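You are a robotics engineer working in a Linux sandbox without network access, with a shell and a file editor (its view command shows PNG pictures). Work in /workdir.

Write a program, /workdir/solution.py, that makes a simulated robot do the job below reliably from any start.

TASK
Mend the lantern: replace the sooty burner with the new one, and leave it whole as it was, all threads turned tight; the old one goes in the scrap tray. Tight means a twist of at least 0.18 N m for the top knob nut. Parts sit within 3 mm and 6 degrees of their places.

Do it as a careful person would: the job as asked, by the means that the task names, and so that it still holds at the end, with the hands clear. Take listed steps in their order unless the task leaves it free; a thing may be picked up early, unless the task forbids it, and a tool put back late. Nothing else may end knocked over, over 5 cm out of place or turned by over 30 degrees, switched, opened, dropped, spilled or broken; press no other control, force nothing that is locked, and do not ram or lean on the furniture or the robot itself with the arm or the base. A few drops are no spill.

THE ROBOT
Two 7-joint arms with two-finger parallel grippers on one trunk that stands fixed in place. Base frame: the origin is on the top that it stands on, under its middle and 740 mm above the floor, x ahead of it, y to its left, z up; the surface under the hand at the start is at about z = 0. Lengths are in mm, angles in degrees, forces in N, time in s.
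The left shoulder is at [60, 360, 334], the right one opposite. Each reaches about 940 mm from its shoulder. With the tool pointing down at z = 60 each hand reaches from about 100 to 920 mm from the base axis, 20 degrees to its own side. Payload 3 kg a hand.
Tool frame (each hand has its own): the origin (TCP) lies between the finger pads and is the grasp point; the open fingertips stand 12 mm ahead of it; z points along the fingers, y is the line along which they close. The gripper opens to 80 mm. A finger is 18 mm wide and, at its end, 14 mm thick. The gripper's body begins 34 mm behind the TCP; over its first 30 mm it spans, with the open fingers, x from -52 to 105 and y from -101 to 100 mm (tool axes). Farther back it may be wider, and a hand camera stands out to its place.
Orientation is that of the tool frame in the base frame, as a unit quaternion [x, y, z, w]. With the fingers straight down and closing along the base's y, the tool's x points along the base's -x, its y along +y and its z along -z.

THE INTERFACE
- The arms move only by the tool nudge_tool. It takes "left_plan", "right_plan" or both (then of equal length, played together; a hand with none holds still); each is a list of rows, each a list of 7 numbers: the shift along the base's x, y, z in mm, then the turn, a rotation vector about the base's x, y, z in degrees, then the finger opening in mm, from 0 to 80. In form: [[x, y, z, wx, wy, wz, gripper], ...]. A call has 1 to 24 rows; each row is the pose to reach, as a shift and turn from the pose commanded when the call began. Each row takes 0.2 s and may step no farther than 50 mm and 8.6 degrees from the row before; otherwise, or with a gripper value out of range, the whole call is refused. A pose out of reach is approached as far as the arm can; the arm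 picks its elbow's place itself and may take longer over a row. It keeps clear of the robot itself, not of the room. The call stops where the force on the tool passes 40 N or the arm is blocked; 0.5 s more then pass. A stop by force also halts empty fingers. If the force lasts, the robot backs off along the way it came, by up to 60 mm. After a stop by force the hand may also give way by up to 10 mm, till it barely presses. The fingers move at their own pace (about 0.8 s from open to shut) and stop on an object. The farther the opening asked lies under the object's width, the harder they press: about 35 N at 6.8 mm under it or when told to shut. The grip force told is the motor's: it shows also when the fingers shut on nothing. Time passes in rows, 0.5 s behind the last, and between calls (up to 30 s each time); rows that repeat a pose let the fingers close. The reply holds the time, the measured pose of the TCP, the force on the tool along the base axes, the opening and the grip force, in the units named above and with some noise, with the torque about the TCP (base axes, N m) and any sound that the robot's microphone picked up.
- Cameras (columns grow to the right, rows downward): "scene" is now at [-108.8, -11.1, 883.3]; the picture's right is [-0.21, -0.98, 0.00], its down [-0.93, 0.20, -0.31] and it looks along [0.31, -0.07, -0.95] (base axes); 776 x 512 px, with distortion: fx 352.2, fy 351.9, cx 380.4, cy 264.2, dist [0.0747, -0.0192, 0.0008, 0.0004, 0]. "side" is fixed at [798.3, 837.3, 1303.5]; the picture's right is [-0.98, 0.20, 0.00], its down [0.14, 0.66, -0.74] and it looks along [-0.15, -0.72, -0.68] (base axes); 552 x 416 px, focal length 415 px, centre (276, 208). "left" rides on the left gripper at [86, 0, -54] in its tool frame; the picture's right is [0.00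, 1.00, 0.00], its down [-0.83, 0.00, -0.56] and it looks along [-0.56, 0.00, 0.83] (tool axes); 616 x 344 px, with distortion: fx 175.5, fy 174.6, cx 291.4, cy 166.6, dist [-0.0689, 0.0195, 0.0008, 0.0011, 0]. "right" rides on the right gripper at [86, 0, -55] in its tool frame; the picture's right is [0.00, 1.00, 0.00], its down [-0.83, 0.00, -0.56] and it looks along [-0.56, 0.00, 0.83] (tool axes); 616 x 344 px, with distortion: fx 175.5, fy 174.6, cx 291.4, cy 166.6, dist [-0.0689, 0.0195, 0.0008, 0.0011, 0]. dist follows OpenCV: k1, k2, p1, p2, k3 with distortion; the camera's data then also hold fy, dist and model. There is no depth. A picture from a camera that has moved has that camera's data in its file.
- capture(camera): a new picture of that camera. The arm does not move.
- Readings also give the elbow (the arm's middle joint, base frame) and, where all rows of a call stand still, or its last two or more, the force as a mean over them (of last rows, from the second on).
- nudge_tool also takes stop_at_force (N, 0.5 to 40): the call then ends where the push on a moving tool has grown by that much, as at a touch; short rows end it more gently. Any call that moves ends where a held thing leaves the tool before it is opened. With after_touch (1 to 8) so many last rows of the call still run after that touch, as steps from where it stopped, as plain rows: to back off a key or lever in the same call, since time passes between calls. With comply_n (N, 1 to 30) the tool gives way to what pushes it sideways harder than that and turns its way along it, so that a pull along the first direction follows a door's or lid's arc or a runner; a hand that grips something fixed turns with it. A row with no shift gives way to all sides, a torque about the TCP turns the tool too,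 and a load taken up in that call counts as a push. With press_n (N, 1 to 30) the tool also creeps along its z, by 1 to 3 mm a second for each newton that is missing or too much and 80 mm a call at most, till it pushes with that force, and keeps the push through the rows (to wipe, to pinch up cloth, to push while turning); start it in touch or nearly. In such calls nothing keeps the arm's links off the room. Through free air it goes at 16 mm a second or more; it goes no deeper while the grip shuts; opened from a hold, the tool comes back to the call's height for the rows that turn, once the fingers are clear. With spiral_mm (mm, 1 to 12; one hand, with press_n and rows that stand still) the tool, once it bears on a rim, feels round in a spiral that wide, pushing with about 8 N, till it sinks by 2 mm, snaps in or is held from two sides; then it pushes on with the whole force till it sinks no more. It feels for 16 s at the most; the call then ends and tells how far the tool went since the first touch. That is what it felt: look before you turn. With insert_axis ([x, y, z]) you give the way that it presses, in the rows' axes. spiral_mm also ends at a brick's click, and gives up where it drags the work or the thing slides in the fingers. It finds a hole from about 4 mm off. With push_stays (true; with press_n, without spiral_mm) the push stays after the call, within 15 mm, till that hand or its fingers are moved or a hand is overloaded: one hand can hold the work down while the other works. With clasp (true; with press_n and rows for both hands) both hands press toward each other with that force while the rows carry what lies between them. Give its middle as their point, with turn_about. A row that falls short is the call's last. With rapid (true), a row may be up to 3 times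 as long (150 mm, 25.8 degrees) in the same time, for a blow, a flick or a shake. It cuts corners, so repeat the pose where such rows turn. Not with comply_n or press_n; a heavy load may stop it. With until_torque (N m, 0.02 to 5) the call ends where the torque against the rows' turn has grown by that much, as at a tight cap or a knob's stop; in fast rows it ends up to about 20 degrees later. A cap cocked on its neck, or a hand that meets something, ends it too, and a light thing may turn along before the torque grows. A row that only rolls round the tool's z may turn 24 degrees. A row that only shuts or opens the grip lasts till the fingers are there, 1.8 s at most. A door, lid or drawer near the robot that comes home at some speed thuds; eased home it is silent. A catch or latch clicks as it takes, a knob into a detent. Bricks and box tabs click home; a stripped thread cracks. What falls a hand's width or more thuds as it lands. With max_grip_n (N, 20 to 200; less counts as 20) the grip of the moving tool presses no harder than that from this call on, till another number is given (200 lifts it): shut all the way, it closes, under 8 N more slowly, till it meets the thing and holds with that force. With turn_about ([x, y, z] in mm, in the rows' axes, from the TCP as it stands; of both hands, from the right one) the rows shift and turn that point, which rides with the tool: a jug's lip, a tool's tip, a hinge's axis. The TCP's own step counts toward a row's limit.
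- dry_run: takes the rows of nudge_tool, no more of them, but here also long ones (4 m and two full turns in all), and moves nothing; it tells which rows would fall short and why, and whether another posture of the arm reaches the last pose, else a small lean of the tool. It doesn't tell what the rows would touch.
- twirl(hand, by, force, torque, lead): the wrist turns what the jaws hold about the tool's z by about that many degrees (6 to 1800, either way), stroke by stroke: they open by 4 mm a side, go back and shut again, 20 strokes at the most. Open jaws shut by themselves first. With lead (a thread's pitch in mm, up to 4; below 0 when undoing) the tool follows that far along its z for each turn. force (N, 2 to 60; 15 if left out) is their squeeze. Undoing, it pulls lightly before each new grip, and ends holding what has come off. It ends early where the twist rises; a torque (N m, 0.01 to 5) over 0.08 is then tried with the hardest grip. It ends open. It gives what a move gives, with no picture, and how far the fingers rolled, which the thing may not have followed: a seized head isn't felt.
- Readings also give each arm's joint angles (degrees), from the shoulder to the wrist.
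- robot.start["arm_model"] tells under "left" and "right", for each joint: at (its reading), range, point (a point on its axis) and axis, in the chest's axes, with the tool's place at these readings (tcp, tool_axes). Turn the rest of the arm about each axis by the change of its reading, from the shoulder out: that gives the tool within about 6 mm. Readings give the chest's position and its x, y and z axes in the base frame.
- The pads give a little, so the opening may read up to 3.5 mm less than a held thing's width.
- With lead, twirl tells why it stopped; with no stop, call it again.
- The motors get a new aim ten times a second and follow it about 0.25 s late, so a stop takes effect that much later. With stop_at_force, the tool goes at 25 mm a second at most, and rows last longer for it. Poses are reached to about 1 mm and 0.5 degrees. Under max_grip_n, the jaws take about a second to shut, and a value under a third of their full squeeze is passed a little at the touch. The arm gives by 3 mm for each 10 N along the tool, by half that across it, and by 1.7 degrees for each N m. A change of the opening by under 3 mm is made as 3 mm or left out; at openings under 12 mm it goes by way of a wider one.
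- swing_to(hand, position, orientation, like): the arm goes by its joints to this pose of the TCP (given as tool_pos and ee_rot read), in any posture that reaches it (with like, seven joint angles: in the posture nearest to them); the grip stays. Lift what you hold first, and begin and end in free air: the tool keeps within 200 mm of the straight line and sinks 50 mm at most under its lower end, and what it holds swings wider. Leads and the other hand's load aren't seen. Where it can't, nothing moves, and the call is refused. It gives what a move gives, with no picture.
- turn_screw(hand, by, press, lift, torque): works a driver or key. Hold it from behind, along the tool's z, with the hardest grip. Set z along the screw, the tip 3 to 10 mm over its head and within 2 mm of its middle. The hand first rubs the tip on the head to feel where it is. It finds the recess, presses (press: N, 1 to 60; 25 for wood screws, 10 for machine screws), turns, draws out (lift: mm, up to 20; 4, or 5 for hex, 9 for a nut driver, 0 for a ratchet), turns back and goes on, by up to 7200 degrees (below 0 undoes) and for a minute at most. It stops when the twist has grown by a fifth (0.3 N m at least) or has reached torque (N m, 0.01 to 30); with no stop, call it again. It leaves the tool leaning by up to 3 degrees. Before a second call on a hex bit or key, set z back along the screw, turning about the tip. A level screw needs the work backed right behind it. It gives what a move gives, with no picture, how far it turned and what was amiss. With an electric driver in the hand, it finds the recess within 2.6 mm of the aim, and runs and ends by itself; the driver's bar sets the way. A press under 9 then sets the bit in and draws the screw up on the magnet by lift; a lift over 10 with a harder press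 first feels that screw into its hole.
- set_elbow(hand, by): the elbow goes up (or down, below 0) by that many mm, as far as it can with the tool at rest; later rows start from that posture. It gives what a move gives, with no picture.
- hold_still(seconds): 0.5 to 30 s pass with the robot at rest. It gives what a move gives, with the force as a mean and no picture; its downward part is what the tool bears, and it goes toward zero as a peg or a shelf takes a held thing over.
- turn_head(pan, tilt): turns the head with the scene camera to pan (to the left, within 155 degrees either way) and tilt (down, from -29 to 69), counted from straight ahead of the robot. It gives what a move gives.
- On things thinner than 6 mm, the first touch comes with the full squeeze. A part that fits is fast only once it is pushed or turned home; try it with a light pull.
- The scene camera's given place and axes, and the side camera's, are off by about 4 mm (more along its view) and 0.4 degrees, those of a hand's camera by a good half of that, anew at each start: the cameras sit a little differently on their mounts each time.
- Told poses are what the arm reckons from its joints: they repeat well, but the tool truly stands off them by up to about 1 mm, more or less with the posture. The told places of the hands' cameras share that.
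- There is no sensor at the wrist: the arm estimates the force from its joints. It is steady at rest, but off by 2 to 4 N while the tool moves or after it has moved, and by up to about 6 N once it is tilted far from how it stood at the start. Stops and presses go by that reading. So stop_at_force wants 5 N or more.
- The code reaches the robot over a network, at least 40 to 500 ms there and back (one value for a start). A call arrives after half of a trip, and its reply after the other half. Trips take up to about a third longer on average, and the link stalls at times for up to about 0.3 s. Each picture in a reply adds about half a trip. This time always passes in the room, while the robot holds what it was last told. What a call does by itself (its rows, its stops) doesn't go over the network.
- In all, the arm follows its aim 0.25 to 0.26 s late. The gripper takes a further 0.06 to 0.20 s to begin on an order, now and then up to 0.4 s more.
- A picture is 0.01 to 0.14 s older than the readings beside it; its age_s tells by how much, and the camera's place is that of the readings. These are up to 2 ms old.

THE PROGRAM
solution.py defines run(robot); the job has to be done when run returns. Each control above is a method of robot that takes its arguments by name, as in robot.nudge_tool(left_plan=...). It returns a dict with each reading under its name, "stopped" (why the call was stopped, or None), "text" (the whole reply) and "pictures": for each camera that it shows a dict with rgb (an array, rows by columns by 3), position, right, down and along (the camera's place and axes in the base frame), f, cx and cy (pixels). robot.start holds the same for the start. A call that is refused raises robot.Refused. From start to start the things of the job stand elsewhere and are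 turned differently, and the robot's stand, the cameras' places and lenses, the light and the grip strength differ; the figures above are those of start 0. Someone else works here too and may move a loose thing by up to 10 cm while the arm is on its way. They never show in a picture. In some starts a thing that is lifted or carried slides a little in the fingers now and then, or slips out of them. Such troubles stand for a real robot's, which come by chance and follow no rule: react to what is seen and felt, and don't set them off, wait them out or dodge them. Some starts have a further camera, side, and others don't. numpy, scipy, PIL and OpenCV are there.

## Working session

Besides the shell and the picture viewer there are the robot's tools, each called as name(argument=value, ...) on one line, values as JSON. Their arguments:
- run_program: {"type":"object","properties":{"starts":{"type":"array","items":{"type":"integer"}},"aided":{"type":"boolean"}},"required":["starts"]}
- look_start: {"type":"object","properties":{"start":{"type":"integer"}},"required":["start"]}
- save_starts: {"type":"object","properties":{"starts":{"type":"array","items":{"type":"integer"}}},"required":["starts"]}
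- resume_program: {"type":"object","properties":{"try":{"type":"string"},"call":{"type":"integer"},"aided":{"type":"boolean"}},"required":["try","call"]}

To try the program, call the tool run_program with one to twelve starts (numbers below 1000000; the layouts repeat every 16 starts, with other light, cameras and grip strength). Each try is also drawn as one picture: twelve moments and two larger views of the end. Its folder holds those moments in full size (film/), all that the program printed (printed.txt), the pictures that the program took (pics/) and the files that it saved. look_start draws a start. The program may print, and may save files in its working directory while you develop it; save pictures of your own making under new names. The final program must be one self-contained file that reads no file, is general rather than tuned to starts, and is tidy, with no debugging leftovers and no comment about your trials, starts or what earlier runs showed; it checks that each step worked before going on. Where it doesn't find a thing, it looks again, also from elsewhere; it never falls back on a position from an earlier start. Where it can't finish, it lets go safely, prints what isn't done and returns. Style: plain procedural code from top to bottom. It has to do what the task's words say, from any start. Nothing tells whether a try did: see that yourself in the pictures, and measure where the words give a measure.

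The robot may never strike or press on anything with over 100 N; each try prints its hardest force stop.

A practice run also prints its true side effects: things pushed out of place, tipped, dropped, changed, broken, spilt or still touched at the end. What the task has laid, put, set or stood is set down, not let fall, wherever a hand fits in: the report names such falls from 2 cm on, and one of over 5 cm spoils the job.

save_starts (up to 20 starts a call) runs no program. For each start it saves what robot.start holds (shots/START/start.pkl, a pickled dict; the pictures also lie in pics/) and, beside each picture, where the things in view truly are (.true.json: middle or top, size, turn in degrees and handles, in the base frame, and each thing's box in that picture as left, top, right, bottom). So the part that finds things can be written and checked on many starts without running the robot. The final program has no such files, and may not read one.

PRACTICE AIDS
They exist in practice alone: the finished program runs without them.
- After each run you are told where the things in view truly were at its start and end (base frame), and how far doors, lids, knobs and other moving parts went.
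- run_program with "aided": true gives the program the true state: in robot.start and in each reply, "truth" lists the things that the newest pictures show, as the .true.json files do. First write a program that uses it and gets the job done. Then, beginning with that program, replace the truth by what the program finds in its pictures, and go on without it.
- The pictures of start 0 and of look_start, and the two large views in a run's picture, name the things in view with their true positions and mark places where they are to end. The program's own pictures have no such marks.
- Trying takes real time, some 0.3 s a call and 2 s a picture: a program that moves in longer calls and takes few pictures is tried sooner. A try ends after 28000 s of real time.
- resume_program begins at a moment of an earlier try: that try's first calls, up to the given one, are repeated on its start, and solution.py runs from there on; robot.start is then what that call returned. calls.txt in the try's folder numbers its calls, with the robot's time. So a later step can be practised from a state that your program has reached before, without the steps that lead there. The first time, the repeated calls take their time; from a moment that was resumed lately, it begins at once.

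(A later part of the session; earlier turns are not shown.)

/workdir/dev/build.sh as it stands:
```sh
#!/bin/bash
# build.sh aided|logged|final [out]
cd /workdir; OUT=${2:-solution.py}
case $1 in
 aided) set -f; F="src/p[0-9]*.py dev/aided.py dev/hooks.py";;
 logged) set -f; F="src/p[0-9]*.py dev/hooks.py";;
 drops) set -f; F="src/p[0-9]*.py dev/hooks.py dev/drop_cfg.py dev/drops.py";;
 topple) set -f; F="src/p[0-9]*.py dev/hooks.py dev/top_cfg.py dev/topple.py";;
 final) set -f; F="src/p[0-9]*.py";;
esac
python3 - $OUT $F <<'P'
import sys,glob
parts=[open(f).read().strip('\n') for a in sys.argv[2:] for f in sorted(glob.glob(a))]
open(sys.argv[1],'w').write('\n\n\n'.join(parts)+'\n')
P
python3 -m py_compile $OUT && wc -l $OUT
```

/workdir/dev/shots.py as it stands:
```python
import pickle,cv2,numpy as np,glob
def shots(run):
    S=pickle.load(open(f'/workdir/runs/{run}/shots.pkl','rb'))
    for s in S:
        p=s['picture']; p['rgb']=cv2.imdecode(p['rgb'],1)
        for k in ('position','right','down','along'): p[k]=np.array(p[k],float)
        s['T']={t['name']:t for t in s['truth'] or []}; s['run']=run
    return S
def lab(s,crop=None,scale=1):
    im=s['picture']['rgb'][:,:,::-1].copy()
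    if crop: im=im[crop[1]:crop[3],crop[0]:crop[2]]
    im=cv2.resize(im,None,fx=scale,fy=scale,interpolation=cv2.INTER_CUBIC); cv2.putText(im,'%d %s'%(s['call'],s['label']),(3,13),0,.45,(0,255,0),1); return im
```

```bash
cd /workdir; cat dev/aided.py dev/hooks.py dev/top_cfg.py dev/topple.py dev/drop_cfg.py dev/drops.py; sed -n 1,200p dev/mock.py
```

```text
# ================================================================ development only: truth in place of vision
TRUE = {'nut': 'top knob nut', 'shade': 'lantern shade', 'chimney': 'slotted chimney', 'shield': 'heat shield', 'globe': 'lantern globe',
        'mantle': 'gauze mantle', 'sooty burner': 'sooty burner', 'burner': 'burner', 'lantern': 'hire lantern tank', 'tray': 'scrap tray',
        'leaflet': 'lantern leaflet', 'stand': 'spare part stand'}
def truth_of(reply): return {t['name']: t for t in reply.get('truth', [])}
def note_mounts(world): pass
def view_of(world, camera, picture): return {'T': truth_of(world['robot'].start), 'place': np.zeros(3)}
def look(world, camera):
    T = truth_of(world['robot'].capture(camera=camera))
    if world['held'] and camera == world['hand']:
        t = T[TRUE[world['held']]]; world['offset'] = np.array([*t['centre'][:2], t['foot_top_z'][0]]) - tool(world, camera)[0]
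    return {'T': T, 'place': np.zeros(3)}
def spot(view, pieces, centre, reach, stances):
    t = view['T'][TRUE[pieces[0][0]]]
    return None, float(np.linalg.norm(np.array(t['centre'][:2]) - centre[:2]) < reach and abs(t['foot_top_z'][0] - pieces[0][1]) < 4)
def sight(world, view, name, centre, reach, fallen=False):
    t = view['T'].get(TRUE[name])
    if t is None: return False
    c = np.array(t.get('centre', t.get('top'))); lean = t.get('tilt', 0) if name in PARTS else 0
    if np.linalg.norm(c[:2] - centre[:2]) > reach or (lean > 45 and not fallen): return False
    record(world, name, c[0], c[1], c[2] - PARTS[name]['height'] / 2 if name in PARTS else 0, t['yaw'], lean); return True
def note_table(world, views):
    x, y = (g.ravel() for g in np.mgrid[40:591:20, -400:331:20]); a = np.radians(world['stance']['leaflet'][0]); c = world['where']['leaflet']
    uv = lambda x, y: ((x - c[0]) * np.cos(a) + (y - c[1]) * np.sin(a), (y - c[1]) * np.cos(a) - (x - c[0]) * np.sin(a))
    (u, v), (u0, v0) = uv(x, y), uv(-108, -11); s = (55 - v0) / (v - v0); hidden = (v > 0) & (np.abs(u0 + s * (u - u0)) < 235) & (883 * (1 - s) < 300)
    world['table'] = np.column_stack([x, y])[(x + .63 * y < 640) & ~hidden]

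# ================================================================ development only: logging
import pickle, time, sys, traceback
np.set_printoptions(precision=1, suppress=True, linewidth=200)
LOG = {'shots': [], 'truth': {}, 'calls': 0}
def SAVE(world, camera, label, reply):
    picture = dict(reply['pictures'][camera]); picture['rgb'] = cv2.imencode('.png', picture['rgb'])[1]
    LOG['shots'].append({'label': label, 'camera': camera, 'picture': picture, 'truth': reply.get('truth'), 'call': LOG['calls'],
        'reply': {k: v for k, v in world['reply'].items() if k not in ('pictures', 'truth')}, 'held': world['held'], 'stack': list(world['stack']),
        'where': {k: v.copy() for k, v in world['where'].items() if k in world['blocks']}, 'stance': dict(world['stance'])})
class Logged:
    def __init__(self, robot): self.robot, self.start, self.Refused = robot, robot.start, robot.Refused
    def __getattr__(self, name):
        def call(**kw):
            LOG['calls'] += 1
            try: r = getattr(self.robot, name)(**kw)
            except self.Refused as e:
                print('  #%d %s REFUSED %s' % (LOG['calls'], name, e), np.array(kw.get('position', 0)), np.round(kw.get('like', 0))); LOG['calls'] -= 1; raise
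            if name == 'capture':
                LOG['T'] = {t['name']: t for t in r.get('truth') or []}
                if r['pictures']: SAVE(LOG['world'], kw['camera'], LOG['op'], r)
            h = kw.get('hand') or ('left' if 'left_plan' in kw else 'right' if 'right_plan' in kw else LOG.get('h', 'left')); LOG['h'] = h
            opts = {k: v for k, v in kw.items() if k in ('press_n', 'until_torque', 'spiral_mm') or (k, v) == ('stop_at_force', 12)}
            if name == 'dry_run':
                if 'short' in r['text']: print('  #%d dry:' % LOG['calls'], r['text'][:200])
            elif 'time_s' in r and h + '_tool_pos' in r:
                A = Rotation.from_quat(r[h + '_ee_rot']).as_matrix(); hd, tl = np.degrees(np.arctan2([A[0, 1], A[2, 0]], [-A[1, 1], -A[2, 2]]))
                extra = ['touch' if 'as much as was asked' in l else l[:110] for l in r['text'].split('\n') if not l.startswith(('stops so far', 'left_', 'right_', 'chest', 'head', 'time_s', 'left joints', 'right joints', 'truth')) and l]
                print('  #%d t%.0f %s %s n%d %s h%.0f t%.0f g%.1f F%s Tz%.2f q%s' % (LOG['calls'], r['time_s'], name[:5], h[0], len(kw.get(h + '_plan', [])), np.array(r[h + '_tool_pos']), hd, tl,
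                      r[h + '_finger_gap'], np.round(r[h + '_wrist_force']).astype(int), r[h + '_torque'][2], np.round(r[h + '_joint angles']).astype(int)), opts or '', extra or '')
            for t in r.get('truth', []) or []:
                if t['name'] in ('teal t-shirt',): continue
                if t['name'] == 'scrap tray': t = dict(t, centre=[*t.get('centre', t.get('top'))[:2], 4], tilt=0)
                c = np.array(t.get('centre', t.get('top'))); old = LOG['truth'].get(t['name']); held = LOG['world']['held']
                if old is not None and (np.abs(c - old[0]).max() > 3.5 or abs(t.get('tilt', 0) - old[1]) > 2) and not (held and TRUE_NAMES[held] == t['name']):
                    print('      TRUTH', t['name'], old[0], '->', c, 'tilt', t.get('tilt'), 'yaw', t['yaw']); old = None
                if old is None or (held and TRUE_NAMES[held] == t['name']): LOG['truth'][t['name']] = (c, t.get('tilt', 0))
            return r
        return call
TRUE_NAMES = {'nut': 'top knob nut', 'shade': 'lantern shade', 'chimney': 'slotted chimney', 'shield': 'heat shield', 'globe': 'lantern globe',
        'mantle': 'gauze mantle', 'sooty burner': 'sooty burner', 'burner': 'burner'}
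def traced(f):
    def g(world, *a, **k):
        LOG['op'] = ' '.join([f.__name__] + [str(x) for x in a if isinstance(x, (str, int))]); print('>', LOG['op']); return f(world, *a, **k)
    return g
for _n in ('take', 'park', 'thread', 'scrap', 'relay', 'reserve', 'unscrew', 'seat_nut', 'screw_on', 'rest', 'survey', 'search', 'find_loose', 'pick_fallen', 'inspect', 'pick_anyhow', 'finish', 'let_go_safely'): globals()[_n] = traced(globals()[_n])
TRUE_ALL = dict(TRUE_NAMES, lantern='hire lantern tank', tray='scrap tray', leaflet='lantern leaflet', stand='spare part stand')
_spot, _sight, _look, _settle = spot, sight, look, settle
def settle(*a, **k):
    r = _settle(*a, **k); LOG['score'] = r[1]; return r
def spot(*a, **k):
    r = _spot(*a, **k); LOG['score'] = r[1]; return r
def true_place(name):
    t = LOG.get('T', {}).get(TRUE_ALL[name])
    if t is None: return None
    c = np.array(t.get('centre', t.get('top')), float); a = np.radians(t['yaw'])
    return np.array([*(c[:2] - (name == 'lantern') * np.array([np.cos(a), np.sin(a)])), c[2] - PARTS[name]['height'] / 2 if name in PARTS else 0])
def sight(world, view, name, centre, reach, fallen=False):
    r = _sight(world, view, name, centre, reach, fallen); p = true_place(name)
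    print('    SIGHT', view.get('camera'), name, 'reach', reach, 'F' * bool(fallen), 'ok' if r else 'NO', '%.2f' % LOG.get('score', 1), *([world['where'][name], np.array(world['stance'][name], float)] if r else []),
          *(['err', world['where'][name] - p] if r and p is not None else ['true', p]), 'T', (LOG.get('T', {}).get(TRUE_ALL[name]) or {}).get('tilt')); return r
def look(world, camera):
    v = _look(world, camera)
    if world['held'] and camera == world['hand']:
        p = true_place(world['held']); o = world['offset']
        print('    HELD', world['held'], o, '%.2f' % LOG.get('score', 1), *(['err', o + v['tcp'] - p] if p is not None and o is not None and 'tcp' in v else []))
    return v
_inspect = inspect
def inspect(world, name):
    _inspect(world, name); p = true_place(name); t = LOG.get('T', {}).get(TRUE_ALL[name]) or {}
    print('    INSPECT', name, world['where'][name], np.array(world['stance'][name], float), 'err', None if p is None else world['where'][name] - p, 'T', t.get('tilt'), t.get('yaw'))
_release = release
def release(world):
    v = _release(world); T = {t['name']: t['yaw'] for t in world['reply'].get('truth') or []}
    print('twist %.2f' % v, 'tank', T.get('hire lantern tank'), 'rel', wrapped(T.get('hire lantern tank', 0) - T.get('top knob nut', 0))); return v
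_next = next_step
def next_step(world):
    try: _next(world)
    except Missed as m: print('SETBACK', repr(m)); raise
_begin, _run = begin, run
def begin(robot):
    LOG['world'] = _begin(robot); return LOG['world']
def run(robot):
    import contextlib
    LOG.update(shots=[], truth={}, calls=0, op='', T={t['name']: t for t in robot.start.get('truth') or []}); t0 = time.process_time()
    with open('log.txt', 'w', buffering=1) as f, contextlib.redirect_stdout(f if type(robot).__name__ != 'Mock' else sys.stdout):
        try: _run(Logged(robot))
        except Exception as e: traceback.print_exc(file=sys.stdout); print('CRASH', repr(e)[:80])
    print('cpu', round(time.process_time() - t0), ' | '.join(l.strip()[:70] for l in open('log.txt') if l.startswith(('SETBACK', 'Not done', 'CRASH', 'Stopped', 'The l'))).replace('SETBACK ', '').replace(' arm found no clear way', '')[:330], 'twist', round(LOG['world'].get('twist', -1), 2))
    pickle.dump(LOG['shots'], open('shots.pkl', 'wb'))
TOP_SEED, TOP_VIEWS, TOP_ALL = 1, True, False

# ================================================================ development only: topple each part once
TOP = {'done': set(), 'rng': None, 'tries': {}}
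_park, _place, _pf = park, place_held, pick_fallen
def topple(world, name):
    rng = TOP['rng'] = TOP['rng'] or np.random.default_rng(int(abs(world['where']['lantern'][0]) * 1000) + TOP_SEED)
    TOP['done'].add(name); part = PARTS[name]; back, z, tilt = world['steps'][-1]
    other = 58 if tilt < 15 else -27; low = rng.uniform(40, 95) + (name == 'globe') * 25
    x, y, c = free_spots(world, name); c = c + rng.uniform(0, 2, len(c))
    chain = visit(world, *spot_visits(x, y, c, [(0, low + 60, tilt), (0, low + 50, other), (0, low, other)], HEADINGS[::3]), upto=2)
    print('DROP', name); world['held'] = None; set_gap(world, open_gap(part)); place = here(world)[:2]
    glide(world, [here(world, z=low + 60), here(world, z=TRAVEL_HEIGHT)], 25)
    LOG['op'] = 'view ' + name; look(world, world['hand']); look(world, 'scene')
    p = true_place(name)
    if p is not None and p[2] > -40 and TOP_VIEWS:
        for t in (-22, 55, 12):
            try: visit(world, visits(p[0], p[1], [(0, 90, t)]), rng.uniform(0, 9, len(HEADINGS))); look(world, world['hand'])
            except Blocked: pass
        glide(world, [here(world, z=TRAVEL_HEIGHT)], 25)
    raise Dropped(name)
def park(world, name, spots=None):
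    if name not in TOP['done'] and name in ('nut', 'chimney', 'globe', 'mantle', 'burner'): return topple(world, name)
    return _park(world, name, spots)
def place_held(world):
    if world['held'] == 'sooty burner' and 'sooty burner' not in TOP['done']: return topple(world, 'sooty burner')
    return _place(world)
def mend(world):
    survey(world); last, n = None, 0
    for k in range(70):
        if scrapped(world) and not TOP_ALL or world['stack'] == WHOLE and world['twist'] >= TIGHT: return
        try: next_step(world)
        except (Missed, Trouble) as e:
            bad = [p for p in TOP['done'] if p != world['held'] and p not in world['stack'] and (p not in world['blocks'] or world['stance'][p][1] > 45)]
            for p in bad:
                TOP['tries'][p] = TOP['tries'].get(p, 0) + 1
                if isinstance(e, Trouble) or TOP['tries'][p] > 5:
                    print('SETBACK GIVEUP', p, e); t = LOG['truth'].get(TRUE_NAMES[p], ([900, 900], 0))[0]; record(world, p, t[0], t[1], 0)
                    world['doubt'] = dict.fromkeys(SIDE, 0); world['prepared'] |= p == 'burner'
                    if p == 'sooty burner': return
            if isinstance(e, Trouble) and not bad: raise
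DROP_SEED, DROP_P = 1, {None: 0.45, 'nut': 0.3}
# ================================================================ development only: my own drops
DROP = {'rng': None, 'armed': None, 'done': set()}
_lift = lift
def lift(world, name):
    if DROP['rng'] is None: DROP['rng'] = np.random.default_rng(int(abs(world['where']['lantern'][0]) * 1000) + DROP_SEED)
    key = (name, name in world['stack']); DROP['armed'] = None
    if key not in DROP['done'] and DROP['rng'].random() < DROP_P.get(name, DROP_P[None]):
        DROP['done'].add(key); start = here(world)[:3]
        DROP['armed'] = [name, start, (clear_height(PARTS[name]) - start[2] + DROP['rng'].uniform(-10, 90)) if key[1] else DROP['rng'].uniform(40, 260)]
    return _lift(world, name)
_getattr = Logged.__getattr__
def dropping(self, name):
    real = _getattr(self, name)
    def call(**kw):
        world = LOG['world']; a = DROP['armed']
        if not a or world['held'] != a[0] or name not in ('nudge_tool', 'swing_to') or len(kw) > 1 and name == 'nudge_tool': return real(**kw)
        h = world['hand']; key = h + '_plan'; nud = _getattr(self, 'nudge_tool'); gap = world['gap'][h]; wide = min(80, world['reply'][h + '_finger_gap'] + 9)
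        if name == 'nudge_tool':
            rows = np.array(kw[key]); P = np.vstack([a[1], world['aim'][h][0] + rows[:, :3]]); d = np.cumsum(np.linalg.norm(np.diff(P, axis=0), axis=1))
            if d[-1] < a[2]: a[1], a[2] = P[-1], a[2] - d[-1]; return real(**kw)
            k = max(0, (d >= a[2]).argmax() - 1); rows = rows[:k + 3].copy(); rows[k:, 6] = wide
        else: rows = np.array([[0, 0, 0, 0, 0, 0, wide]])
        DROP['armed'] = None; print('DROP', a[0]); nud(**{key: rows.tolist()}); r = nud(**{key: [[0, 0, 0, 0, 0, 0, gap]]}); r['stopped'] = 'left the tool'
        return r
    return call
Logged.__getattr__ = dropping
import sys,io,contextlib,time
exec(open('/workdir/dev/sol_mock.py').read())
from layouts import layout
exec(open('/workdir/dev/why.py').read())
def SAVE(*a): pass
class Mock:
    class Refused(Exception): pass
    def __init__(s,i,seed=0):
        st,T=layout(i); s.T=T; s.q={h:np.array(st[h+'_joint angles'],float) for h in SIDE}; s.t=0; s.gap=dict.fromkeys(SIDE,80.); s.held=None
        s.rng=r=np.random.default_rng(seed+100*i); j=lambda a:r.uniform(-a,a,2) if seed else 0
        s.L=np.array(T['hire lantern tank']['centre'][:2])+j(20); s.P={n:np.array([*s.L,p['seat']],float) for n,p in PARTS.items()}
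        b=T['burner']['centre']; s.P['burner']=np.array([*(b[:2]+np.zeros(2)+j(0)),b[2]-12.]); s.thread=2190.; s.tz=0
        f=T['lantern leaflet']; f['centre']=[*(np.array(f['centre'][:2])+j(15)),133]
        s.aim={h:s.fk(h) for h in SIDE}; s.worst=(99,''); s.swings=0; s.start=dict(s.reply(),pictures={'scene':None})
    def fk(s,h):
        A,O=link_frames(h,s.q[h][None]); return O[0,8],A[0,8]
    def truth(s):
        out=[{'name':'hire lantern tank','centre':[*s.L,99],'yaw':0,'tilt':0,'foot_top_z':[0,198]}]+[s.T[n] for n in ('scrap tray','lantern leaflet','spare part stand') if n in s.T]
        for n,p in s.P.items(): out.append({'name':TRUE[n],'centre':[p[0],p[1],p[2]+PARTS[n]['height']/2],'yaw':0,'tilt':0,'foot_top_z':[p[2],p[2]+PARTS[n]['height']]})
        return out
    def reply(s,stopped=None):
        r={'time_s':s.t,'stopped':stopped,'text':'','truth':s.truth(),'pictures':{}}
        for h in SIDE:
            p,A=s.fk(h); r.update({h+'_tool_pos':p,h+'_ee_rot':Rotation.from_matrix(A).as_quat(),h+'_joint angles':s.q[h].copy(),h+'_finger_gap':s.gap[h],h+'_wrist_force':[0,0,0],h+'_torque':[0,0,s.tz]})
        return r
    def capture(s,camera): s.t+=.5; return s.reply()
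    def hold_still(s,seconds): s.t+=seconds; return s.reply()
    def dry_run(s,**k): s.t+=.3; return {'text':'ok'}
    def check(s,h):
        w=dict(LOG['world'],joints=s.q)
        if w['blocks']:
            v=slack(w,h,s.q[h][None],s.gap[h])[0]
            if v<s.worst[0] and s.t>25: s.worst=(round(v),why(w,h,s.q[h],s.gap[h]).split()[0],LOG['calls'])
    def swing_to(s,hand,position,orientation,like):
        s.swings+=1
        for q in np.linspace(s.q[hand],like,15)[1:]: s.q[hand]=q; s.check(hand)
        s.aim[hand]=s.fk(hand); s.t+=3.5
        if s.held: s.P[s.held]=s.fk(hand)[0]+s.off
        return s.reply()
    def support(s,n,xy):
        d=np.linalg.norm(xy-s.L)
        if d<10: return (196 if n=='nut' else PARTS[n]['seat']) if d<1.5 else 198
        t=s.T['scrap tray']; return 4 if np.linalg.norm(xy-t.get('top',t.get('centre'))[:2])<30 else 0
    def nudge_tool(s,left_plan=None,right_plan=None,**k):
        h='left' if left_plan else 'right'; rows=np.array(left_plan or right_plan); assert 1<=len(rows)<=24
        if 'spiral_mm' in k:
            d=s.L-s.P[s.held][:2]; p=s.aim[h][0]+[*d,0]; p[2]=PARTS[s.held]['seat']-s.off[2]; A=s.aim[h][1]
            pose=np.r_[p,np.degrees(np.arctan2([A[0,1],A[2,0]],[-A[1,1],-A[2,2]]))]
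            s.q[h]=track(h,s.q[h][None],pose[None],12)[0][0]; s.aim[h]=(p,A); s.P[s.held]=p+s.off; s.t+=5; return s.reply('sank')
        p0,A0=s.aim[h]; last=np.zeros(7); s.t+=.8
        for row in rows:
            d=row-last; last=row; assert np.linalg.norm(d[:3])<=50,d
            assert np.linalg.norm(d[3:6])<=8.6 or (np.linalg.norm(d[3:5])<.5 and abs(d[5])<=24 and np.linalg.norm(d[:3])<.5),d
            s.t+=max(.2,np.linalg.norm(d[:3])/25 if 'stop_at_force' in k else 0)
            p=p0+row[:3]; A=Rotation.from_rotvec(row[3:6],degrees=True).as_matrix()@A0; stop=None
            on=s.held=='nut' and s.thread>0 and np.linalg.norm(s.P['nut'][:2]-s.L)<2
            if s.held and not on and ('stop_at_force' in k or s.held=='nut') and d[2]<0:
                z=s.support(s.held,(p+s.off)[:2])-s.off[2]
                if p[2]<z-(1 if 'stop_at_force' in k else 0): p[2]=z; stop='force' if 'stop_at_force' in k else None
            pose=np.r_[p,np.degrees(np.arctan2([A[0,1],A[2,0]],[-A[1,1],-A[2,2]]))]
            if s.held=='nut' and np.linalg.norm(s.P['nut'][:2]-s.L)<2 and s.P['nut'][2]<196.6:
                s.thread=max(0,s.thread-d[5]); s.tz=float(np.clip((s.thread-2155)*.01,0,.6)) if d[5]<0 else 0
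                if s.tz>k.get('until_torque',9): stop='torque'
            s.q[h]=track(h,s.q[h][None],pose[None],6)[0][0]; s.aim[h]=(p,A); s.check(h)
            if s.held: s.P[s.held]=p+s.off if not on else np.array([*s.L,196-s.thread/365])
            if s.held and row[6]>s.gap[h]:
                if not on: s.P[s.held][2]=s.support(s.held,s.P[s.held][:2])
                s.held=None; s.tz=0
            if not s.held:
                s.gap[h]=row[6]
                for n,c in s.P.items():
                    if np.linalg.norm(c[:2]-p[:2])<8 and abs(p[2]-c[2]-PARTS[n]['grip'])<(14 if n=='burner' else 3) and row[6]<PARTS[n]['width']: s.held=n; s.gap[h]=PARTS[n]['width']; s.off=c-p
            if stop: return s.reply(stop)
        return s.reply()
if __name__=='__main__':
    seed=int(sys.argv[1])
    for i in map(int,sys.argv[2:]):
        m=Mock(i,seed); buf=io.StringIO(); t0=time.time()
        with contextlib.redirect_stdout(buf): run(m)
        txt=buf.getvalue(); open(f'/tmp/mock{i}.txt','w').write(txt)
        bad=[l for l in txt.split('\n') if 'Not done' in l or 'Error' in l or 'Stopped' in l]; lastop=[l for l in txt.split('\n') if l.startswith('>')][-1]
        print(i,'t',round(m.t),'calls',LOG['calls'],'swings',m.swings,'rests',txt.count('> rest'),'worst',m.worst,'setbacks',txt.count('SETBACK'),'twist',round(m.thread),'cpu',round(time.time()-t0),bad,lastop if bad else '',flush=True)
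```

```bash
cd /workdir; dev/build.sh aided dev/sol_mock.py; cd dev; (OMP_NUM_THREADS=1 timeout 560 python3 mock.py 0 0 1 2 3 4 5 6 7 > /tmp/m_a.txt 2>&1 &) ; OMP_NUM_THREADS=1 timeout 560 python3 mock.py 0 8 9 10 11 12 13 14 15 > /tmp/m_b.txt 2>&1; sleep 5; cat /tmp/m_a.txt /tmp/m_b.txt | cut -c1-220; grep -c "stop_at_force" /tmp/mock*.txt | tr '\n' ' '
```

```text
2014 dev/sol_mock.py
0 t 989 calls 595 swings 65 rests 10 worst (-6, 'stand8:-6', 17) setbacks 0 twist 2210 cpu 37 [] 
1 t 724 calls 407 swings 40 rests 8 worst (-8, 'self8-2:-8', 20) setbacks 0 twist 2208 cpu 28 [] 
2 t 761 calls 466 swings 29 rests 4 worst (-4, 'self8-2:-4', 21) setbacks 0 twist 2210 cpu 26 [] 
3 t 707 calls 399 swings 34 rests 4 worst (-3, 'stand8:-3', 18) setbacks 0 twist 2208 cpu 31 [] 
4 t 861 calls 447 swings 55 rests 8 worst (-2, 'q4:-2', 229) setbacks 1 twist 2208 cpu 49 [] 
5 t 806 calls 434 swings 66 rests 10 worst (3, 'mast5z514r22:3', 146) setbacks 0 twist 2208 cpu 32 [] 
8 t 672 calls 403 swings 20 rests 4 worst (-5, 'stand8:-5', 22) setbacks 0 twist 2200 cpu 28 [] 
9 t 664 calls 391 swings 28 rests 4 worst (7, 'shield8:7', 207) setbacks 0 twist 2208 cpu 23 [] 
10 t 933 calls 546 swings 34 rests 6 worst (-7, 'self8-2:-7', 20) setbacks 0 twist 2210 cpu 24 [] 
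11 t 627 calls 370 swings 13 rests 3 worst (-2, 'self8-2:-2', 13) setbacks 0 twist 2208 cpu 24 [] 
12 t 679 calls 389 swings 28 rests 6 worst (3, 'room4:3', 309) setbacks 0 twist 2208 cpu 25 [] 
13 t 684 calls 391 swings 30 rests 7 worst (1, 'q7:1', 368) setbacks 0 twist 2208 cpu 30 [] 
14 t 711 calls 405 swings 34 rests 6 worst (2, 'mast5z462r22:2', 341) setbacks 0 twist 2208 cpu 35 [] 
15 t 731 calls 414 swings 45 rests 4 worst (-6, 'stand8:-6', 17) setbacks 0 twist 2208 cpu 35 [] 
/tmp/mock0.txt:1 /tmp/mock1.txt:2 /tmp/mock10.txt:8 /tmp/mock11.txt:2 /tmp/mock12.txt:0 /tmp/mock13.txt:0 /tmp/mock14.txt:0 /tmp/mock15.txt:0 /tmp/mock2.txt:0 /tmp/mock3.txt:2 /tmp/mock4.txt:8 /tmp/mock5.txt:0 /tmp/mock6.txt:0 /tmp/mock7.txt:0 /tmp/mock8.txt:0 /tmp/mock9.txt:0 
```

```bash
cd /workdir; sleep 45; cat /tmp/m_a.txt | tail -2 | cut -c1-200; cat dev/t7.py; cat dev/t3.py | head -40; cat dev/w.py
```

```text
6 t 964 calls 666 swings 18 rests 4 worst (4, 'leaflet8:4', 405) setbacks 0 twist 2208 cpu 28 [] 
7 t 688 calls 392 swings 32 rests 7 worst (0, 'q4:0', 192) setbacks 0 twist 2208 cpu 28 [] 
# replay every empty-handed NEAR look of logged runs
from w import *
import w as W, collections
SC=[0]; _spot=W.spot
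def sp(*a,**k):
    r=_spot(*a,**k); SC[0]=r[1]; return r
W.spot=sp
D=collections.defaultdict(list)
for run in sorted(r.split('/')[-1] for p in sys.argv[1:] for r in glob.glob('../runs/%s_*'%p) if os.path.exists(r+'/shots.pkl')):
    for s in load(run):
        op=s['label'].split(' ',1)
        if s['camera'] not in SIDE or s['held'] or op[0] not in('take','park','unscrew','finish'): continue
        n='lantern' if op[0] in('unscrew','finish') or op[1] in s['stack'] else op[1]
        p=true_place(s,n)
        if p is None or n not in s['where'] or np.linalg.norm(p[:2]-s['where'][n][:2])>10: continue
        if 'stance' not in s: s['where']={k:v for k,v in s['where'].items() if k in('lantern',n)}
        w=world_of(s); keep=W.mount_error; W.mount_error=lambda v,g:np.median(s['errs'][s['camera']],0); v=view_of(w,s['camera'],s['picture']); W.mount_error=keep
        ok=sight(w,v,n,w['where'][n],NEAR); D[(s['stack'][-1]+' on ' if n=='lantern' else '')+n].append([np.linalg.norm((w['where'][n]-p)[:2]) if ok else 99,SC[0]])
for n,v in D.items(): v=np.array(v); print('%-24s n%2d err 50/90/max'%(n,len(v)),np.percentile(v[:,0],[50,90,100]),'min score %.2f'%v[:,1].min())
from w import *
import collections
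def dataset():
    if os.path.exists('/tmp/held.pkl'): return pickle.load(open('/tmp/held.pkl','rb'))
    out=[]
    for run in sorted(glob.glob('../runs/026_*')+glob.glob('../runs/03*')+glob.glob('../runs/024_*')):
        run=run.split('/')[-1]
        if not os.path.exists('../runs/%s/shots.pkl'%run): continue
        for s in load(run):
            n=s['held']
            if n and n!='sooty burner' and s['camera'] in SIDE:
                tcp,axes=tool({'reply':s['reply']},s['camera']); p=true_place(s,n); L=true_place(s,'lantern')
                tilt=np.degrees(np.arccos(-axes[2,2]))
                if p is None or L is None or abs(tilt-PARTS[n]['tilt'])>3 or tcp[2]<230 or abs(np.linalg.norm(tcp[:2]-L[:2])-PARTS[n]['aside'])>10: continue
                s['where']={'lantern':s['where']['lantern']}; s.pop('stance',0); out.append(s)
    pickle.dump(out,open('/tmp/held.pkl','wb')); return out
def stats(D):
    for n,v in D.items():
        v=np.array(v); print('%-8s n%2d'%(n,len(v)),' | '.join('%s %s±%s max %.1f'%(k,v[:,i:i+2].mean(0),v[:,i:i+2].std(0),np.linalg.norm(v[:,i:i+2],axis=1).max()) for k,i in (('held',0),('lant',2),('both',4))),'z %.1f±%.1f max %.1f'%(v[:,6].mean(),v[:,6].std(),np.abs(v[:,6]).max()),'sc %.2f %.2f'%tuple(v[:,7:9].min(0)))
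def test(S,noise=1.2):
    D=collections.defaultdict(list); rng=np.random.default_rng(0)
    for s in S:
        n=s['held']; w=world_of(s); v=view_of(w,s['camera'],s['picture']); L=true_place(s,'lantern'); p=true_place(s,n)
        if s['run']<'028': record(w,'lantern',*(L+[*rng.normal(0,noise,2),0]))
        ok=sight(w,v,'lantern',w['where']['lantern'],NEAR); sc=SC[0]
        A=np.column_stack([np.cross(v['tool'][:,1],[0,0,-1]),v['tool'][:,1]])
        if w['offset'] is None: print('lost held',s['run'],n); continue
        eh=w['offset']+v['tcp']-p; el=w['where']['lantern']-L
        D[n].append([*(eh@A),*(el@A),*((el-eh)@A),eh[2],sc,0])
    stats(D); return D
SC=[0]
import w as W
_spot=W.spot
def sp(*a,**k):
    r=_spot(*a,**k); SC[0]=r[1]; return r
W.spot=sp
if __name__=='__main__':
    S=dataset(); print(len(S)); test(S)
"""rebuild world + views from the shots of a logged run"""
import sys,glob,pickle,os,time
sys.path.insert(0,'/workdir/dev')
from shots import *
for f in sorted(glob.glob('/workdir/src/p*.py')): exec(open(f).read())
np.set_printoptions(precision=1,suppress=True,linewidth=200)
TRUE={'nut':'top knob nut','shade':'lantern shade','chimney':'slotted chimney','shield':'heat shield','globe':'lantern globe','mantle':'gauze mantle','sooty burner':'sooty burner','burner':'burner','lantern':'hire lantern tank','tray':'scrap tray','leaflet':'lantern leaflet','stand':'spare part stand'}
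def true_place(s,name):
    t=s['T'].get(TRUE[name])
    if t is None: return None
    c=np.array(t.get('centre',t.get('top')),float); a=np.radians(t['yaw'])
    return np.array([*(c[:2]-(name=='lantern')*np.array([np.cos(a),np.sin(a)])),c[2]-PARTS[name]['height']/2 if name in PARTS else 0])
class R: pass
CACHE={}
def load(run):
    S=shots(run); fn='/tmp/mount_%s.pkl'%run
    if os.path.exists(fn): mount,errs=pickle.load(open(fn,'rb'))
    else:
        mount,errs={}, {'left':[],'right':[]}
        for s in S:
            h=s['camera']
            if h in SIDE and h not in mount:
                p=s['picture']; tcp,axes=tool({'reply':s['reply']},h); mount[h]=((p['position']-tcp)@axes,axes.T@np.column_stack([p[k] for k in ('right','down','along')]))
        for s in S:
            if s['camera'] in SIDE and s['held'] is None and len(errs[s['camera']])<7: view_of(world_of(s,mount,errs),s['camera'],s['picture'])
        pickle.dump((mount,errs),open(fn,'wb'))
    for s in S: s['mount'],s['errs']=mount,errs
    return S
def world_of(s,mount=None,errs=None):
    r=R(); r.start=s['reply']; w=begin(r); w['mount']=mount or s['mount']; w['mount errors']=errs or {k:list(v) for k,v in s['errs'].items()}
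    w['held'],w['stack']=s['held'],list(s['stack']); w['hand']=s['camera'] if s['camera'] in SIDE else 'left'
    for n,p in s['where'].items():
        t=s.get('stance',{}).get(n,(0,0))
        if n not in w['stack'] and n!=s['held'] and ('stance' in s or n!='leaflet'): record(w,n,*p,*t)
    note_room(w); return w
def draw(s,v,pieces,pose,im=None,col=(0,255,0),k=2):
    if im is None: im=cv2.resize(s['picture']['rgb'][:,:,::-1],None,fx=k,fy=k,interpolation=cv2.INTER_CUBIC); im=(im*(0.55+0.45*cv2.resize(v['free'],None,fx=k,fy=k))[...,None]).astype(np.uint8)
    e,f=model(v,pieces,np.array(pose,float))
    for p in project(v,pose[:3]+e[:,:3]): cv2.circle(im,tuple(((p+.5)*k).astype(int).tolist()),1,col,-1)
    for p in project(v,pose[:3]+f[:,:3]): cv2.circle(im,tuple(((p+.5)*k).astype(int).tolist()),1,(255,0,255),-1)
    return im
def crop(im,v,p,w,k=2,label=''):
    c=((project(v,np.array(p,float)[None])[0]+.5)*k).astype(int); im=cv2.copyMakeBorder(im,w,w,w,w,0); c=np.clip(c,0,[im.shape[1]-2*w,im.shape[0]-2*w]); im=im[c[1]:c[1]+2*w,c[0]:c[0]+2*w].copy()
    cv2.putText(im,label,(3,12),0,.42,(0,255,255),1); return im
def sheet(ims,n,fn):
    ims=ims+[ims[0]*0]*(-len(ims)%n); cv2.imwrite('/workdir/pics/'+fn,np.vstack([np.hstack(ims[i:i+n]) for i in range(0,len(ims),n)]))
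```

```bash
cd /workdir/dev; (OMP_NUM_THREADS=1 timeout 500 python3 t3.py > /tmp/t3.txt 2>&1 &); OMP_NUM_THREADS=1 timeout 500 python3 t7.py 030 2>&1 | tail -30; sleep 20; cat /tmp/t3.txt
```

```text
burner                   n12 err 50/90/max [0.5 0.6 1. ] min score 0.71
nut on lantern           n12 err 50/90/max [0.6 1.2 1.4] min score 0.68
nut                      n12 err 50/90/max [0.6 2.2 2.9] min score 0.65
shade on lantern         n 6 err 50/90/max [0.6 1.3 1.5] min score 0.73
shade                    n12 err 50/90/max [0.6 1.3 1.7] min score 0.91
chimney on lantern       n 6 err 50/90/max [0.9 2.1 3. ] min score 0.57
chimney                  n12 err 50/90/max [0.9 1.2 1.4] min score 0.53
shield on lantern        n 6 err 50/90/max [1.5 2.3 2.9] min score 0.51
shield                   n12 err 50/90/max [0.7 1.  1.2] min score 0.69
globe on lantern         n 6 err 50/90/max [1.  1.6 1.8] min score 0.50
globe                    n12 err 50/90/max [0.8 1.2 1.2] min score 0.60
mantle on lantern        n 7 err 50/90/max [0.6 1.4 1.7] min score 0.59
mantle                   n12 err 50/90/max [0.6 0.9 1.2] min score 0.84
sooty burner on lantern  n 6 err 50/90/max [0.5 1.8 1.9] min score 0.71
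168
mantle   n28 held [0.1 0.1]±[0.6 0.4] max 1.7 | lant [ 0.4 -0.1]±[1.  0.7] max 2.1 | both [ 0.3 -0.2]±[0.9 0.6] max 2.1 z -0.3±0.5 max 1.7 sc 0.46 0.00
shield   n32 held [0.3 0.1]±[0.7 0.4] max 1.5 | lant [ 0.9 -0.3]±[1.2 0.7] max 3.3 | both [ 0.6 -0.4]±[1.  0.6] max 3.4 z 0.5±0.7 max 2.2 sc 0.40 0.00
chimney  n32 held [0.3 0.1]±[0.9 0.5] max 1.6 | lant [ 0.5 -0.6]±[1.2 0.8] max 2.7 | both [ 0.2 -0.7]±[1.1 1. ] max 2.7 z -0.4±0.7 max 1.7 sc 0.53 0.00
shade    n32 held [-0.   0.1]±[0.6 0.4] max 1.5 | lant [-0.3 -0. ]±[1.2 0.8] max 2.5 | both [-0.3 -0.1]±[0.9 0.9] max 2.3 z -0.4±0.5 max 1.6 sc 0.31 0.00
nut      n32 held [0.3 0.1]±[0.5 0.4] max 1.6 | lant [-0.3 -0.1]±[0.7 0.5] max 1.6 | both [-0.7 -0.2]±[1.  0.6] max 3.1 z 0.0±0.7 max 1.7 sc 0.64 0.00
burner   n 6 held [-0.4  0.2]±[0.4 0.7] max 1.3 | lant [-0.1 -0.3]±[1.9 0.9] max 4.8 | both [ 0.2 -0.5]±[1.8 0.9] max 3.9 z -0.2±0.4 max 0.9 sc 0.26 0.00
globe    n 6 held [-0.3 -0. ]±[0.3 0.4] max 0.8 | lant [-0.1 -0.8]±[1.1 0.7] max 2.2 | both [ 0.2 -0.8]±[0.9 0.4] max 1.7 z -0.4±0.5 max 1.4 sc 0.31 0.00
```

```bash
cd /workdir; rm -rf src_v6; cp -r src src_v6; echo "TOP_SEED, TOP_VIEWS, TOP_ALL = 2, False, False" > dev/top_cfg.py; dev/build.sh topple
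```

```text
2030 solution.py
```

run_program(starts=[1,3,8,9,11,12], aided=true)

```text
start 1: the program ran to its end; ended at 837 s after 435 calls; force stops 0; side effects: none; picture: runs/033_start1/film.png
truly, at the start (base frame, mm): hire lantern tank middle [164.0, -171.0, 99.0], turned -125.0 degrees; burner middle [195.0, -345.0, 21.0], turned -171.0 degrees; lantern shade middle [165.0, -170.0, 175.0], turned -125.0 degrees; top knob nut middle [165.0, -170.0, 200.0], turned -125.0 degrees; sooty burner middle [165.0, -170.0, 87.0], turned -125.0 degrees; scrap tray top [229.0, 334.0, 4.0], turned -98.0 degrees; lantern leaflet middle [440.0, 58.0, 133.0], turned -82.0 degrees; teal t-shirt middle [621.0, -416.0, 37.0], its own corners (two of the hem, then the upper outer ends) [[542.0, -420.0, 6.0], [614.0, -412.0, 6.0], [670.0, -514.0, 6.0], [566.0, -339.0, 6.0]], the middle of its top edge [705.0, -438.0, 10.0], 21% lying open; washing basket middle [618.0, -425.0, 40.0], turned -90.0 degrees; spare part stand middle [230.0, -383.0, 11.0], turned -115.0 degrees
truly, at the end (base frame, mm): 
cpu 125 Dropped('burner') | Dropped('nut') | Dropped('chimney') | Missed('chimney') | Dropped('globe') | Missed('globe') | Blocked('the left') | Blocked('the right') | Blocked('the left') | Blocked('the right') | GIVEUP globe the right | Dropped('mantle') | Dropped('sooty burner') | Blocked('the left') | Blocked('the right') | Blocked(' twist 0

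start 3: the program ran to its end; ended at 780 s after 367 calls; force stops 0; side effects: none; picture: runs/033_start3/film.png
truly, at the start (base frame, mm): hire lantern tank middle [105.0, -157.0, 99.0], turned -67.0 degrees; burner middle [219.0, -375.0, 21.0], turned 61.0 degrees; lantern shade middle [105.0, -156.0, 175.0], turned -67.0 degrees; top knob nut middle [105.0, -156.0, 200.0], turned -67.0 degrees; scrap tray top [244.0, 222.0, 4.0], turned -79.0 degrees; teal t-shirt middle [621.0, -516.0, 37.0], its own corners (two of the hem, then the upper outer ends) [[542.0, -520.0, 6.0], [614.0, -512.0, 6.0], [670.0, -614.0, 6.0], [566.0, -439.0, 6.0]], the middle of its top edge [705.0, -538.0, 10.0], 21% lying open; lantern leaflet middle [459.0, -136.0, 133.0], turned -86.0 degrees; washing basket middle [618.0, -525.0, 40.0], turned -90.0 degrees; spare part stand middle [212.0, -427.0, 11.0], turned -73.0 degrees
truly, at the end (base frame, mm): hire lantern tank middle [105.0, -157.0, 99.0], turned -67.0 degrees; burner middle [219.0, -100.0, 12.0], turned 2.0 degrees; gauze mantle middle [208.0, -312.0, 18.0], turned 158.0 degrees; lantern globe middle [139.0, 80.0, 35.0], turned -52.0 degrees; heat shield middle [219.0, 40.0, 9.0], turned -52.0 degrees; slotted chimney middle [343.0, -269.0, 12.0], turned -41.0 degrees; lantern shade middle [400.0, 220.0, 15.0], turned -172.0 degrees; top knob nut middle [141.0, 161.0, 11.0], turned 5.0 degrees; sooty burner middle [105.0, -156.0, 87.0], turned -67.0 degrees; scrap tray top [244.0, 222.0, 4.0], turned -79.0 degrees
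cpu 126 Dropped('burner') | Dropped('nut') | Dropped('chimney') | Blocked('the left') | Dropped('mantle') | Blocked('the right') | Blocked('the left') | Blocked('the left') | Blocked('the right') | Blocked('the right') | Blocked('the left') | Blocked('the left') | Blocked('the right') | Blocked('the right') | Blocked('the left') | Block twist 0

start 8: the program ran to its end; ended at 1056 s after 576 calls; force stops 0; side effects: none; picture: runs/033_start8/film.png
truly, at the start (base frame, mm): hire lantern tank middle [21.0, -146.0, 99.0], turned -104.0 degrees; burner middle [238.0, -306.0, 21.0], turned -25.0 degrees; gauze mantle middle [22.0, -145.0, 117.0], turned -104.0 degrees; lantern shade middle [22.0, -145.0, 175.0], turned -104.0 degrees; top knob nut middle [22.0, -145.0, 200.0], turned -104.0 degrees; sooty burner middle [22.0, -145.0, 87.0], turned -104.0 degrees; scrap tray top [244.0, 356.0, 4.0], turned -110.0 degrees; lantern leaflet middle [424.0, -21.0, 133.0], turned -97.0 degrees; spare part stand middle [241.0, -347.0, 11.0], turned -99.0 degrees
truly, at the end (base frame, mm): hire lantern tank middle [21.0, -146.0, 99.0], turned -103.0 degrees; burner middle [160.0, -120.0, 12.0], turned -1.0 degrees; gauze mantle middle [21.0, -145.0, 117.0], turned -103.0 degrees; lantern globe middle [22.0, -145.0, 110.0], turned -103.0 degrees; heat shield middle [22.0, -144.0, 154.0], turned -103.0 degrees; slotted chimney middle [119.0, 104.0, 24.0], turned 106.0 degrees; lantern shade middle [420.0, 320.0, 15.0], turned -153.0 degrees; top knob nut middle [221.0, -221.0, 11.0], turned 39.0 degrees; sooty burner middle [22.0, -145.0, 87.0], turned -103.0 degrees; scrap tray top [244.0, 356.0, 4.0], turned -110.0 degrees; scrap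 tray middle [244.0, 356.0, 15.0], turned -110.0 degrees; lantern leaflet middle [426.0, -20.0, 133.0], turned -96.0 degrees
cpu 236 Dropped('burner') | Dropped('burner') | Dropped('burner') | Dropped('nut') | Dropped('chimney') | Missed('chimney') | Missed('chimney') | Missed('chimney') | Missed('chimney') | Missed('chimney') | GIVEUP chimney chimney | Missed('chimney') | GIVEUP chimney chimney | Missed('chimney') | GIVEUP chimney chimney | Missed('chimney') twist 0

start 9: the program ran to its end; ended at 99 s after 46 calls; force stops 0; side effects: lp burner is still touched; picture: runs/033_start9/film.png
truly, at the start (base frame, mm): hire lantern tank middle [159.0, -174.0, 99.0], turned -103.0 degrees; burner middle [260.0, -442.0, 21.0], turned 173.0 degrees; lantern globe middle [159.0, -173.0, 110.0], turned -103.0 degrees; lantern shade middle [159.0, -173.0, 175.0], turned -103.0 degrees; top knob nut middle [159.0, -173.0, 200.0], turned -103.0 degrees; sooty burner middle [159.0, -173.0, 87.0], turned -103.0 degrees; scrap tray top [242.0, 215.0, 4.0], turned -87.0 degrees; lantern leaflet middle [454.0, -37.0, 133.0], turned -80.0 degrees; teal t-shirt middle [621.0, -516.0, 37.0], its own corners (two of the hem, then the upper outer ends) [[542.0, -520.0, 6.0], [614.0, -512.0, 6.0], [670.0, -614.0, 6.0], [566.0, -439.0, 6.0]], the middle of its top edge [705.0, -538.0, 10.0], 21% lying open; washing basket middle [618.0, -525.0, 40.0], turned -90.0 degrees
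truly, at the end (base frame, mm): hire lantern tank middle [159.0, -174.0, 99.0], turned -103.0 degrees; burner middle [236.0, -453.0, 289.0], turned -15.0 degrees; lantern globe middle [159.0, -173.0, 110.0], turned -103.0 degrees; lantern shade middle [159.0, -173.0, 175.0], turned -103.0 degrees; top knob nut middle [159.0, -173.0, 200.0], turned -103.0 degrees; sooty burner middle [159.0, -173.0, 87.0], turned -103.0 degrees; scrap tray top [242.0, 215.0, 4.0], turned -87.0 degrees; spare part stand middle [214.0, -411.0, 11.0], turned -92.0 degrees
cpu 21 Dropped('burner') | Stopped: row 1 steps farther than a row can; nothing moved | Not done: the old burner is not in the scrap tray; the burner is not o twist 0

start 11: the program ran to its end; ended at 703 s after 353 calls; force stops 0; side effects: none; picture: runs/033_start11/film.png
truly, at the start (base frame, mm): hire lantern tank middle [137.0, -22.0, 99.0], turned -114.0 degrees; burner middle [176.0, -417.0, 21.0], turned -6.0 degrees; gauze mantle middle [137.0, -21.0, 117.0], turned -114.0 degrees; lantern globe middle [137.0, -21.0, 110.0], turned -114.0 degrees; lantern shade middle [137.0, -21.0, 175.0], turned -114.0 degrees; top knob nut middle [137.0, -21.0, 200.0], turned -114.0 degrees; scrap tray top [223.0, 245.0, 4.0], turned -106.0 degrees; lantern leaflet middle [457.0, -44.0, 133.0], turned -101.0 degrees
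truly, at the end (base frame, mm): hire lantern tank middle [137.0, -22.0, 99.0], turned -113.0 degrees; burner middle [181.0, -240.0, 12.0], turned -23.0 degrees; gauze mantle middle [362.0, 105.0, 13.0], turned 84.0 degrees; lantern globe middle [357.0, 153.0, 28.0], turned 104.0 degrees; heat shield middle [440.0, 259.0, 9.0], turned -99.0 degrees; slotted chimney middle [333.0, 8.0, 12.0], turned -98.0 degrees; lantern shade middle [80.0, 140.0, 15.0], turned -163.0 degrees; top knob nut middle [238.0, -100.0, 11.0], turned 134.0 degrees; sooty burner middle [234.0, 0.0, 15.0], turned 161.0 degrees; scrap tray top [221.0, 245.0, 4.0], turned -106.0 degrees; lantern leaflet middle [457.0, -44.0, 133.0], turned -101.0 degrees; scrap tray middle [221.0, 245.0, 15.0], turned -106.0 degrees
cpu 101 Dropped('burner') | Dropped('nut') | Dropped('chimney') | Dropped('globe') | Missed('globe') | Blocked('the right') | Blocked('the left') | Blocked('the left') | Blocked('the right') | GIVEUP globe the right | Missed('globe') | GIVEUP globe globe | Blocked('the left') | GIVEUP globe the left | Dropped('mantle') | Blocked('the le twist 0

start 12: the program ran to its end; ended at 896 s after 458 calls; force stops 0; side effects: none; picture: runs/033_start12/film.png
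truly, at the start (base frame, mm): hire lantern tank middle [139.0, -105.0, 99.0], turned -160.0 degrees; burner middle [261.0, -476.0, 21.0], turned -50.0 degrees; gauze mantle middle [140.0, -105.0, 117.0], turned -160.0 degrees; lantern globe middle [140.0, -105.0, 110.0], turned -160.0 degrees; heat shield middle [140.0, -105.0, 153.0], turned -160.0 degrees; lantern shade middle [140.0, -105.0, 175.0], turned -160.0 degrees; top knob nut middle [140.0, -105.0, 200.0], turned -160.0 degrees; sooty burner middle [140.0, -105.0, 87.0], turned -160.0 degrees; scrap tray top [233.0, 216.0, 4.0], turned -87.0 degrees; lantern leaflet middle [418.0, -105.0, 133.0], turned -97.0 degrees; teal t-shirt middle [621.0, -566.0, 37.0], its own corners (two of the hem, then the upper outer ends) [[542.0, -570.0, 6.0], [614.0, -562.0, 6.0], [670.0, -664.0, 6.0], [566.0, -489.0, 6.0]], the middle of its top edge [705.0, -588.0, 10.0], 21% lying open; washing basket middle [618.0, -575.0, 40.0], turned -90.0 degrees
truly, at the end (base frame, mm): 
cpu 138 Dropped('burner') | Missed('burner') | Missed('burner') | Blocked('the left') | Blocked('the right') | Blocked('the left') | Blocked('the right') | GIVEUP burner the right | Dropped('nut') | Dropped('chimney') | Missed('chimney') | Missed('chimney') | Missed('chimney') | Missed('chimney') | Missed('chimney') | GIVEUP chimney chi twist 0
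```

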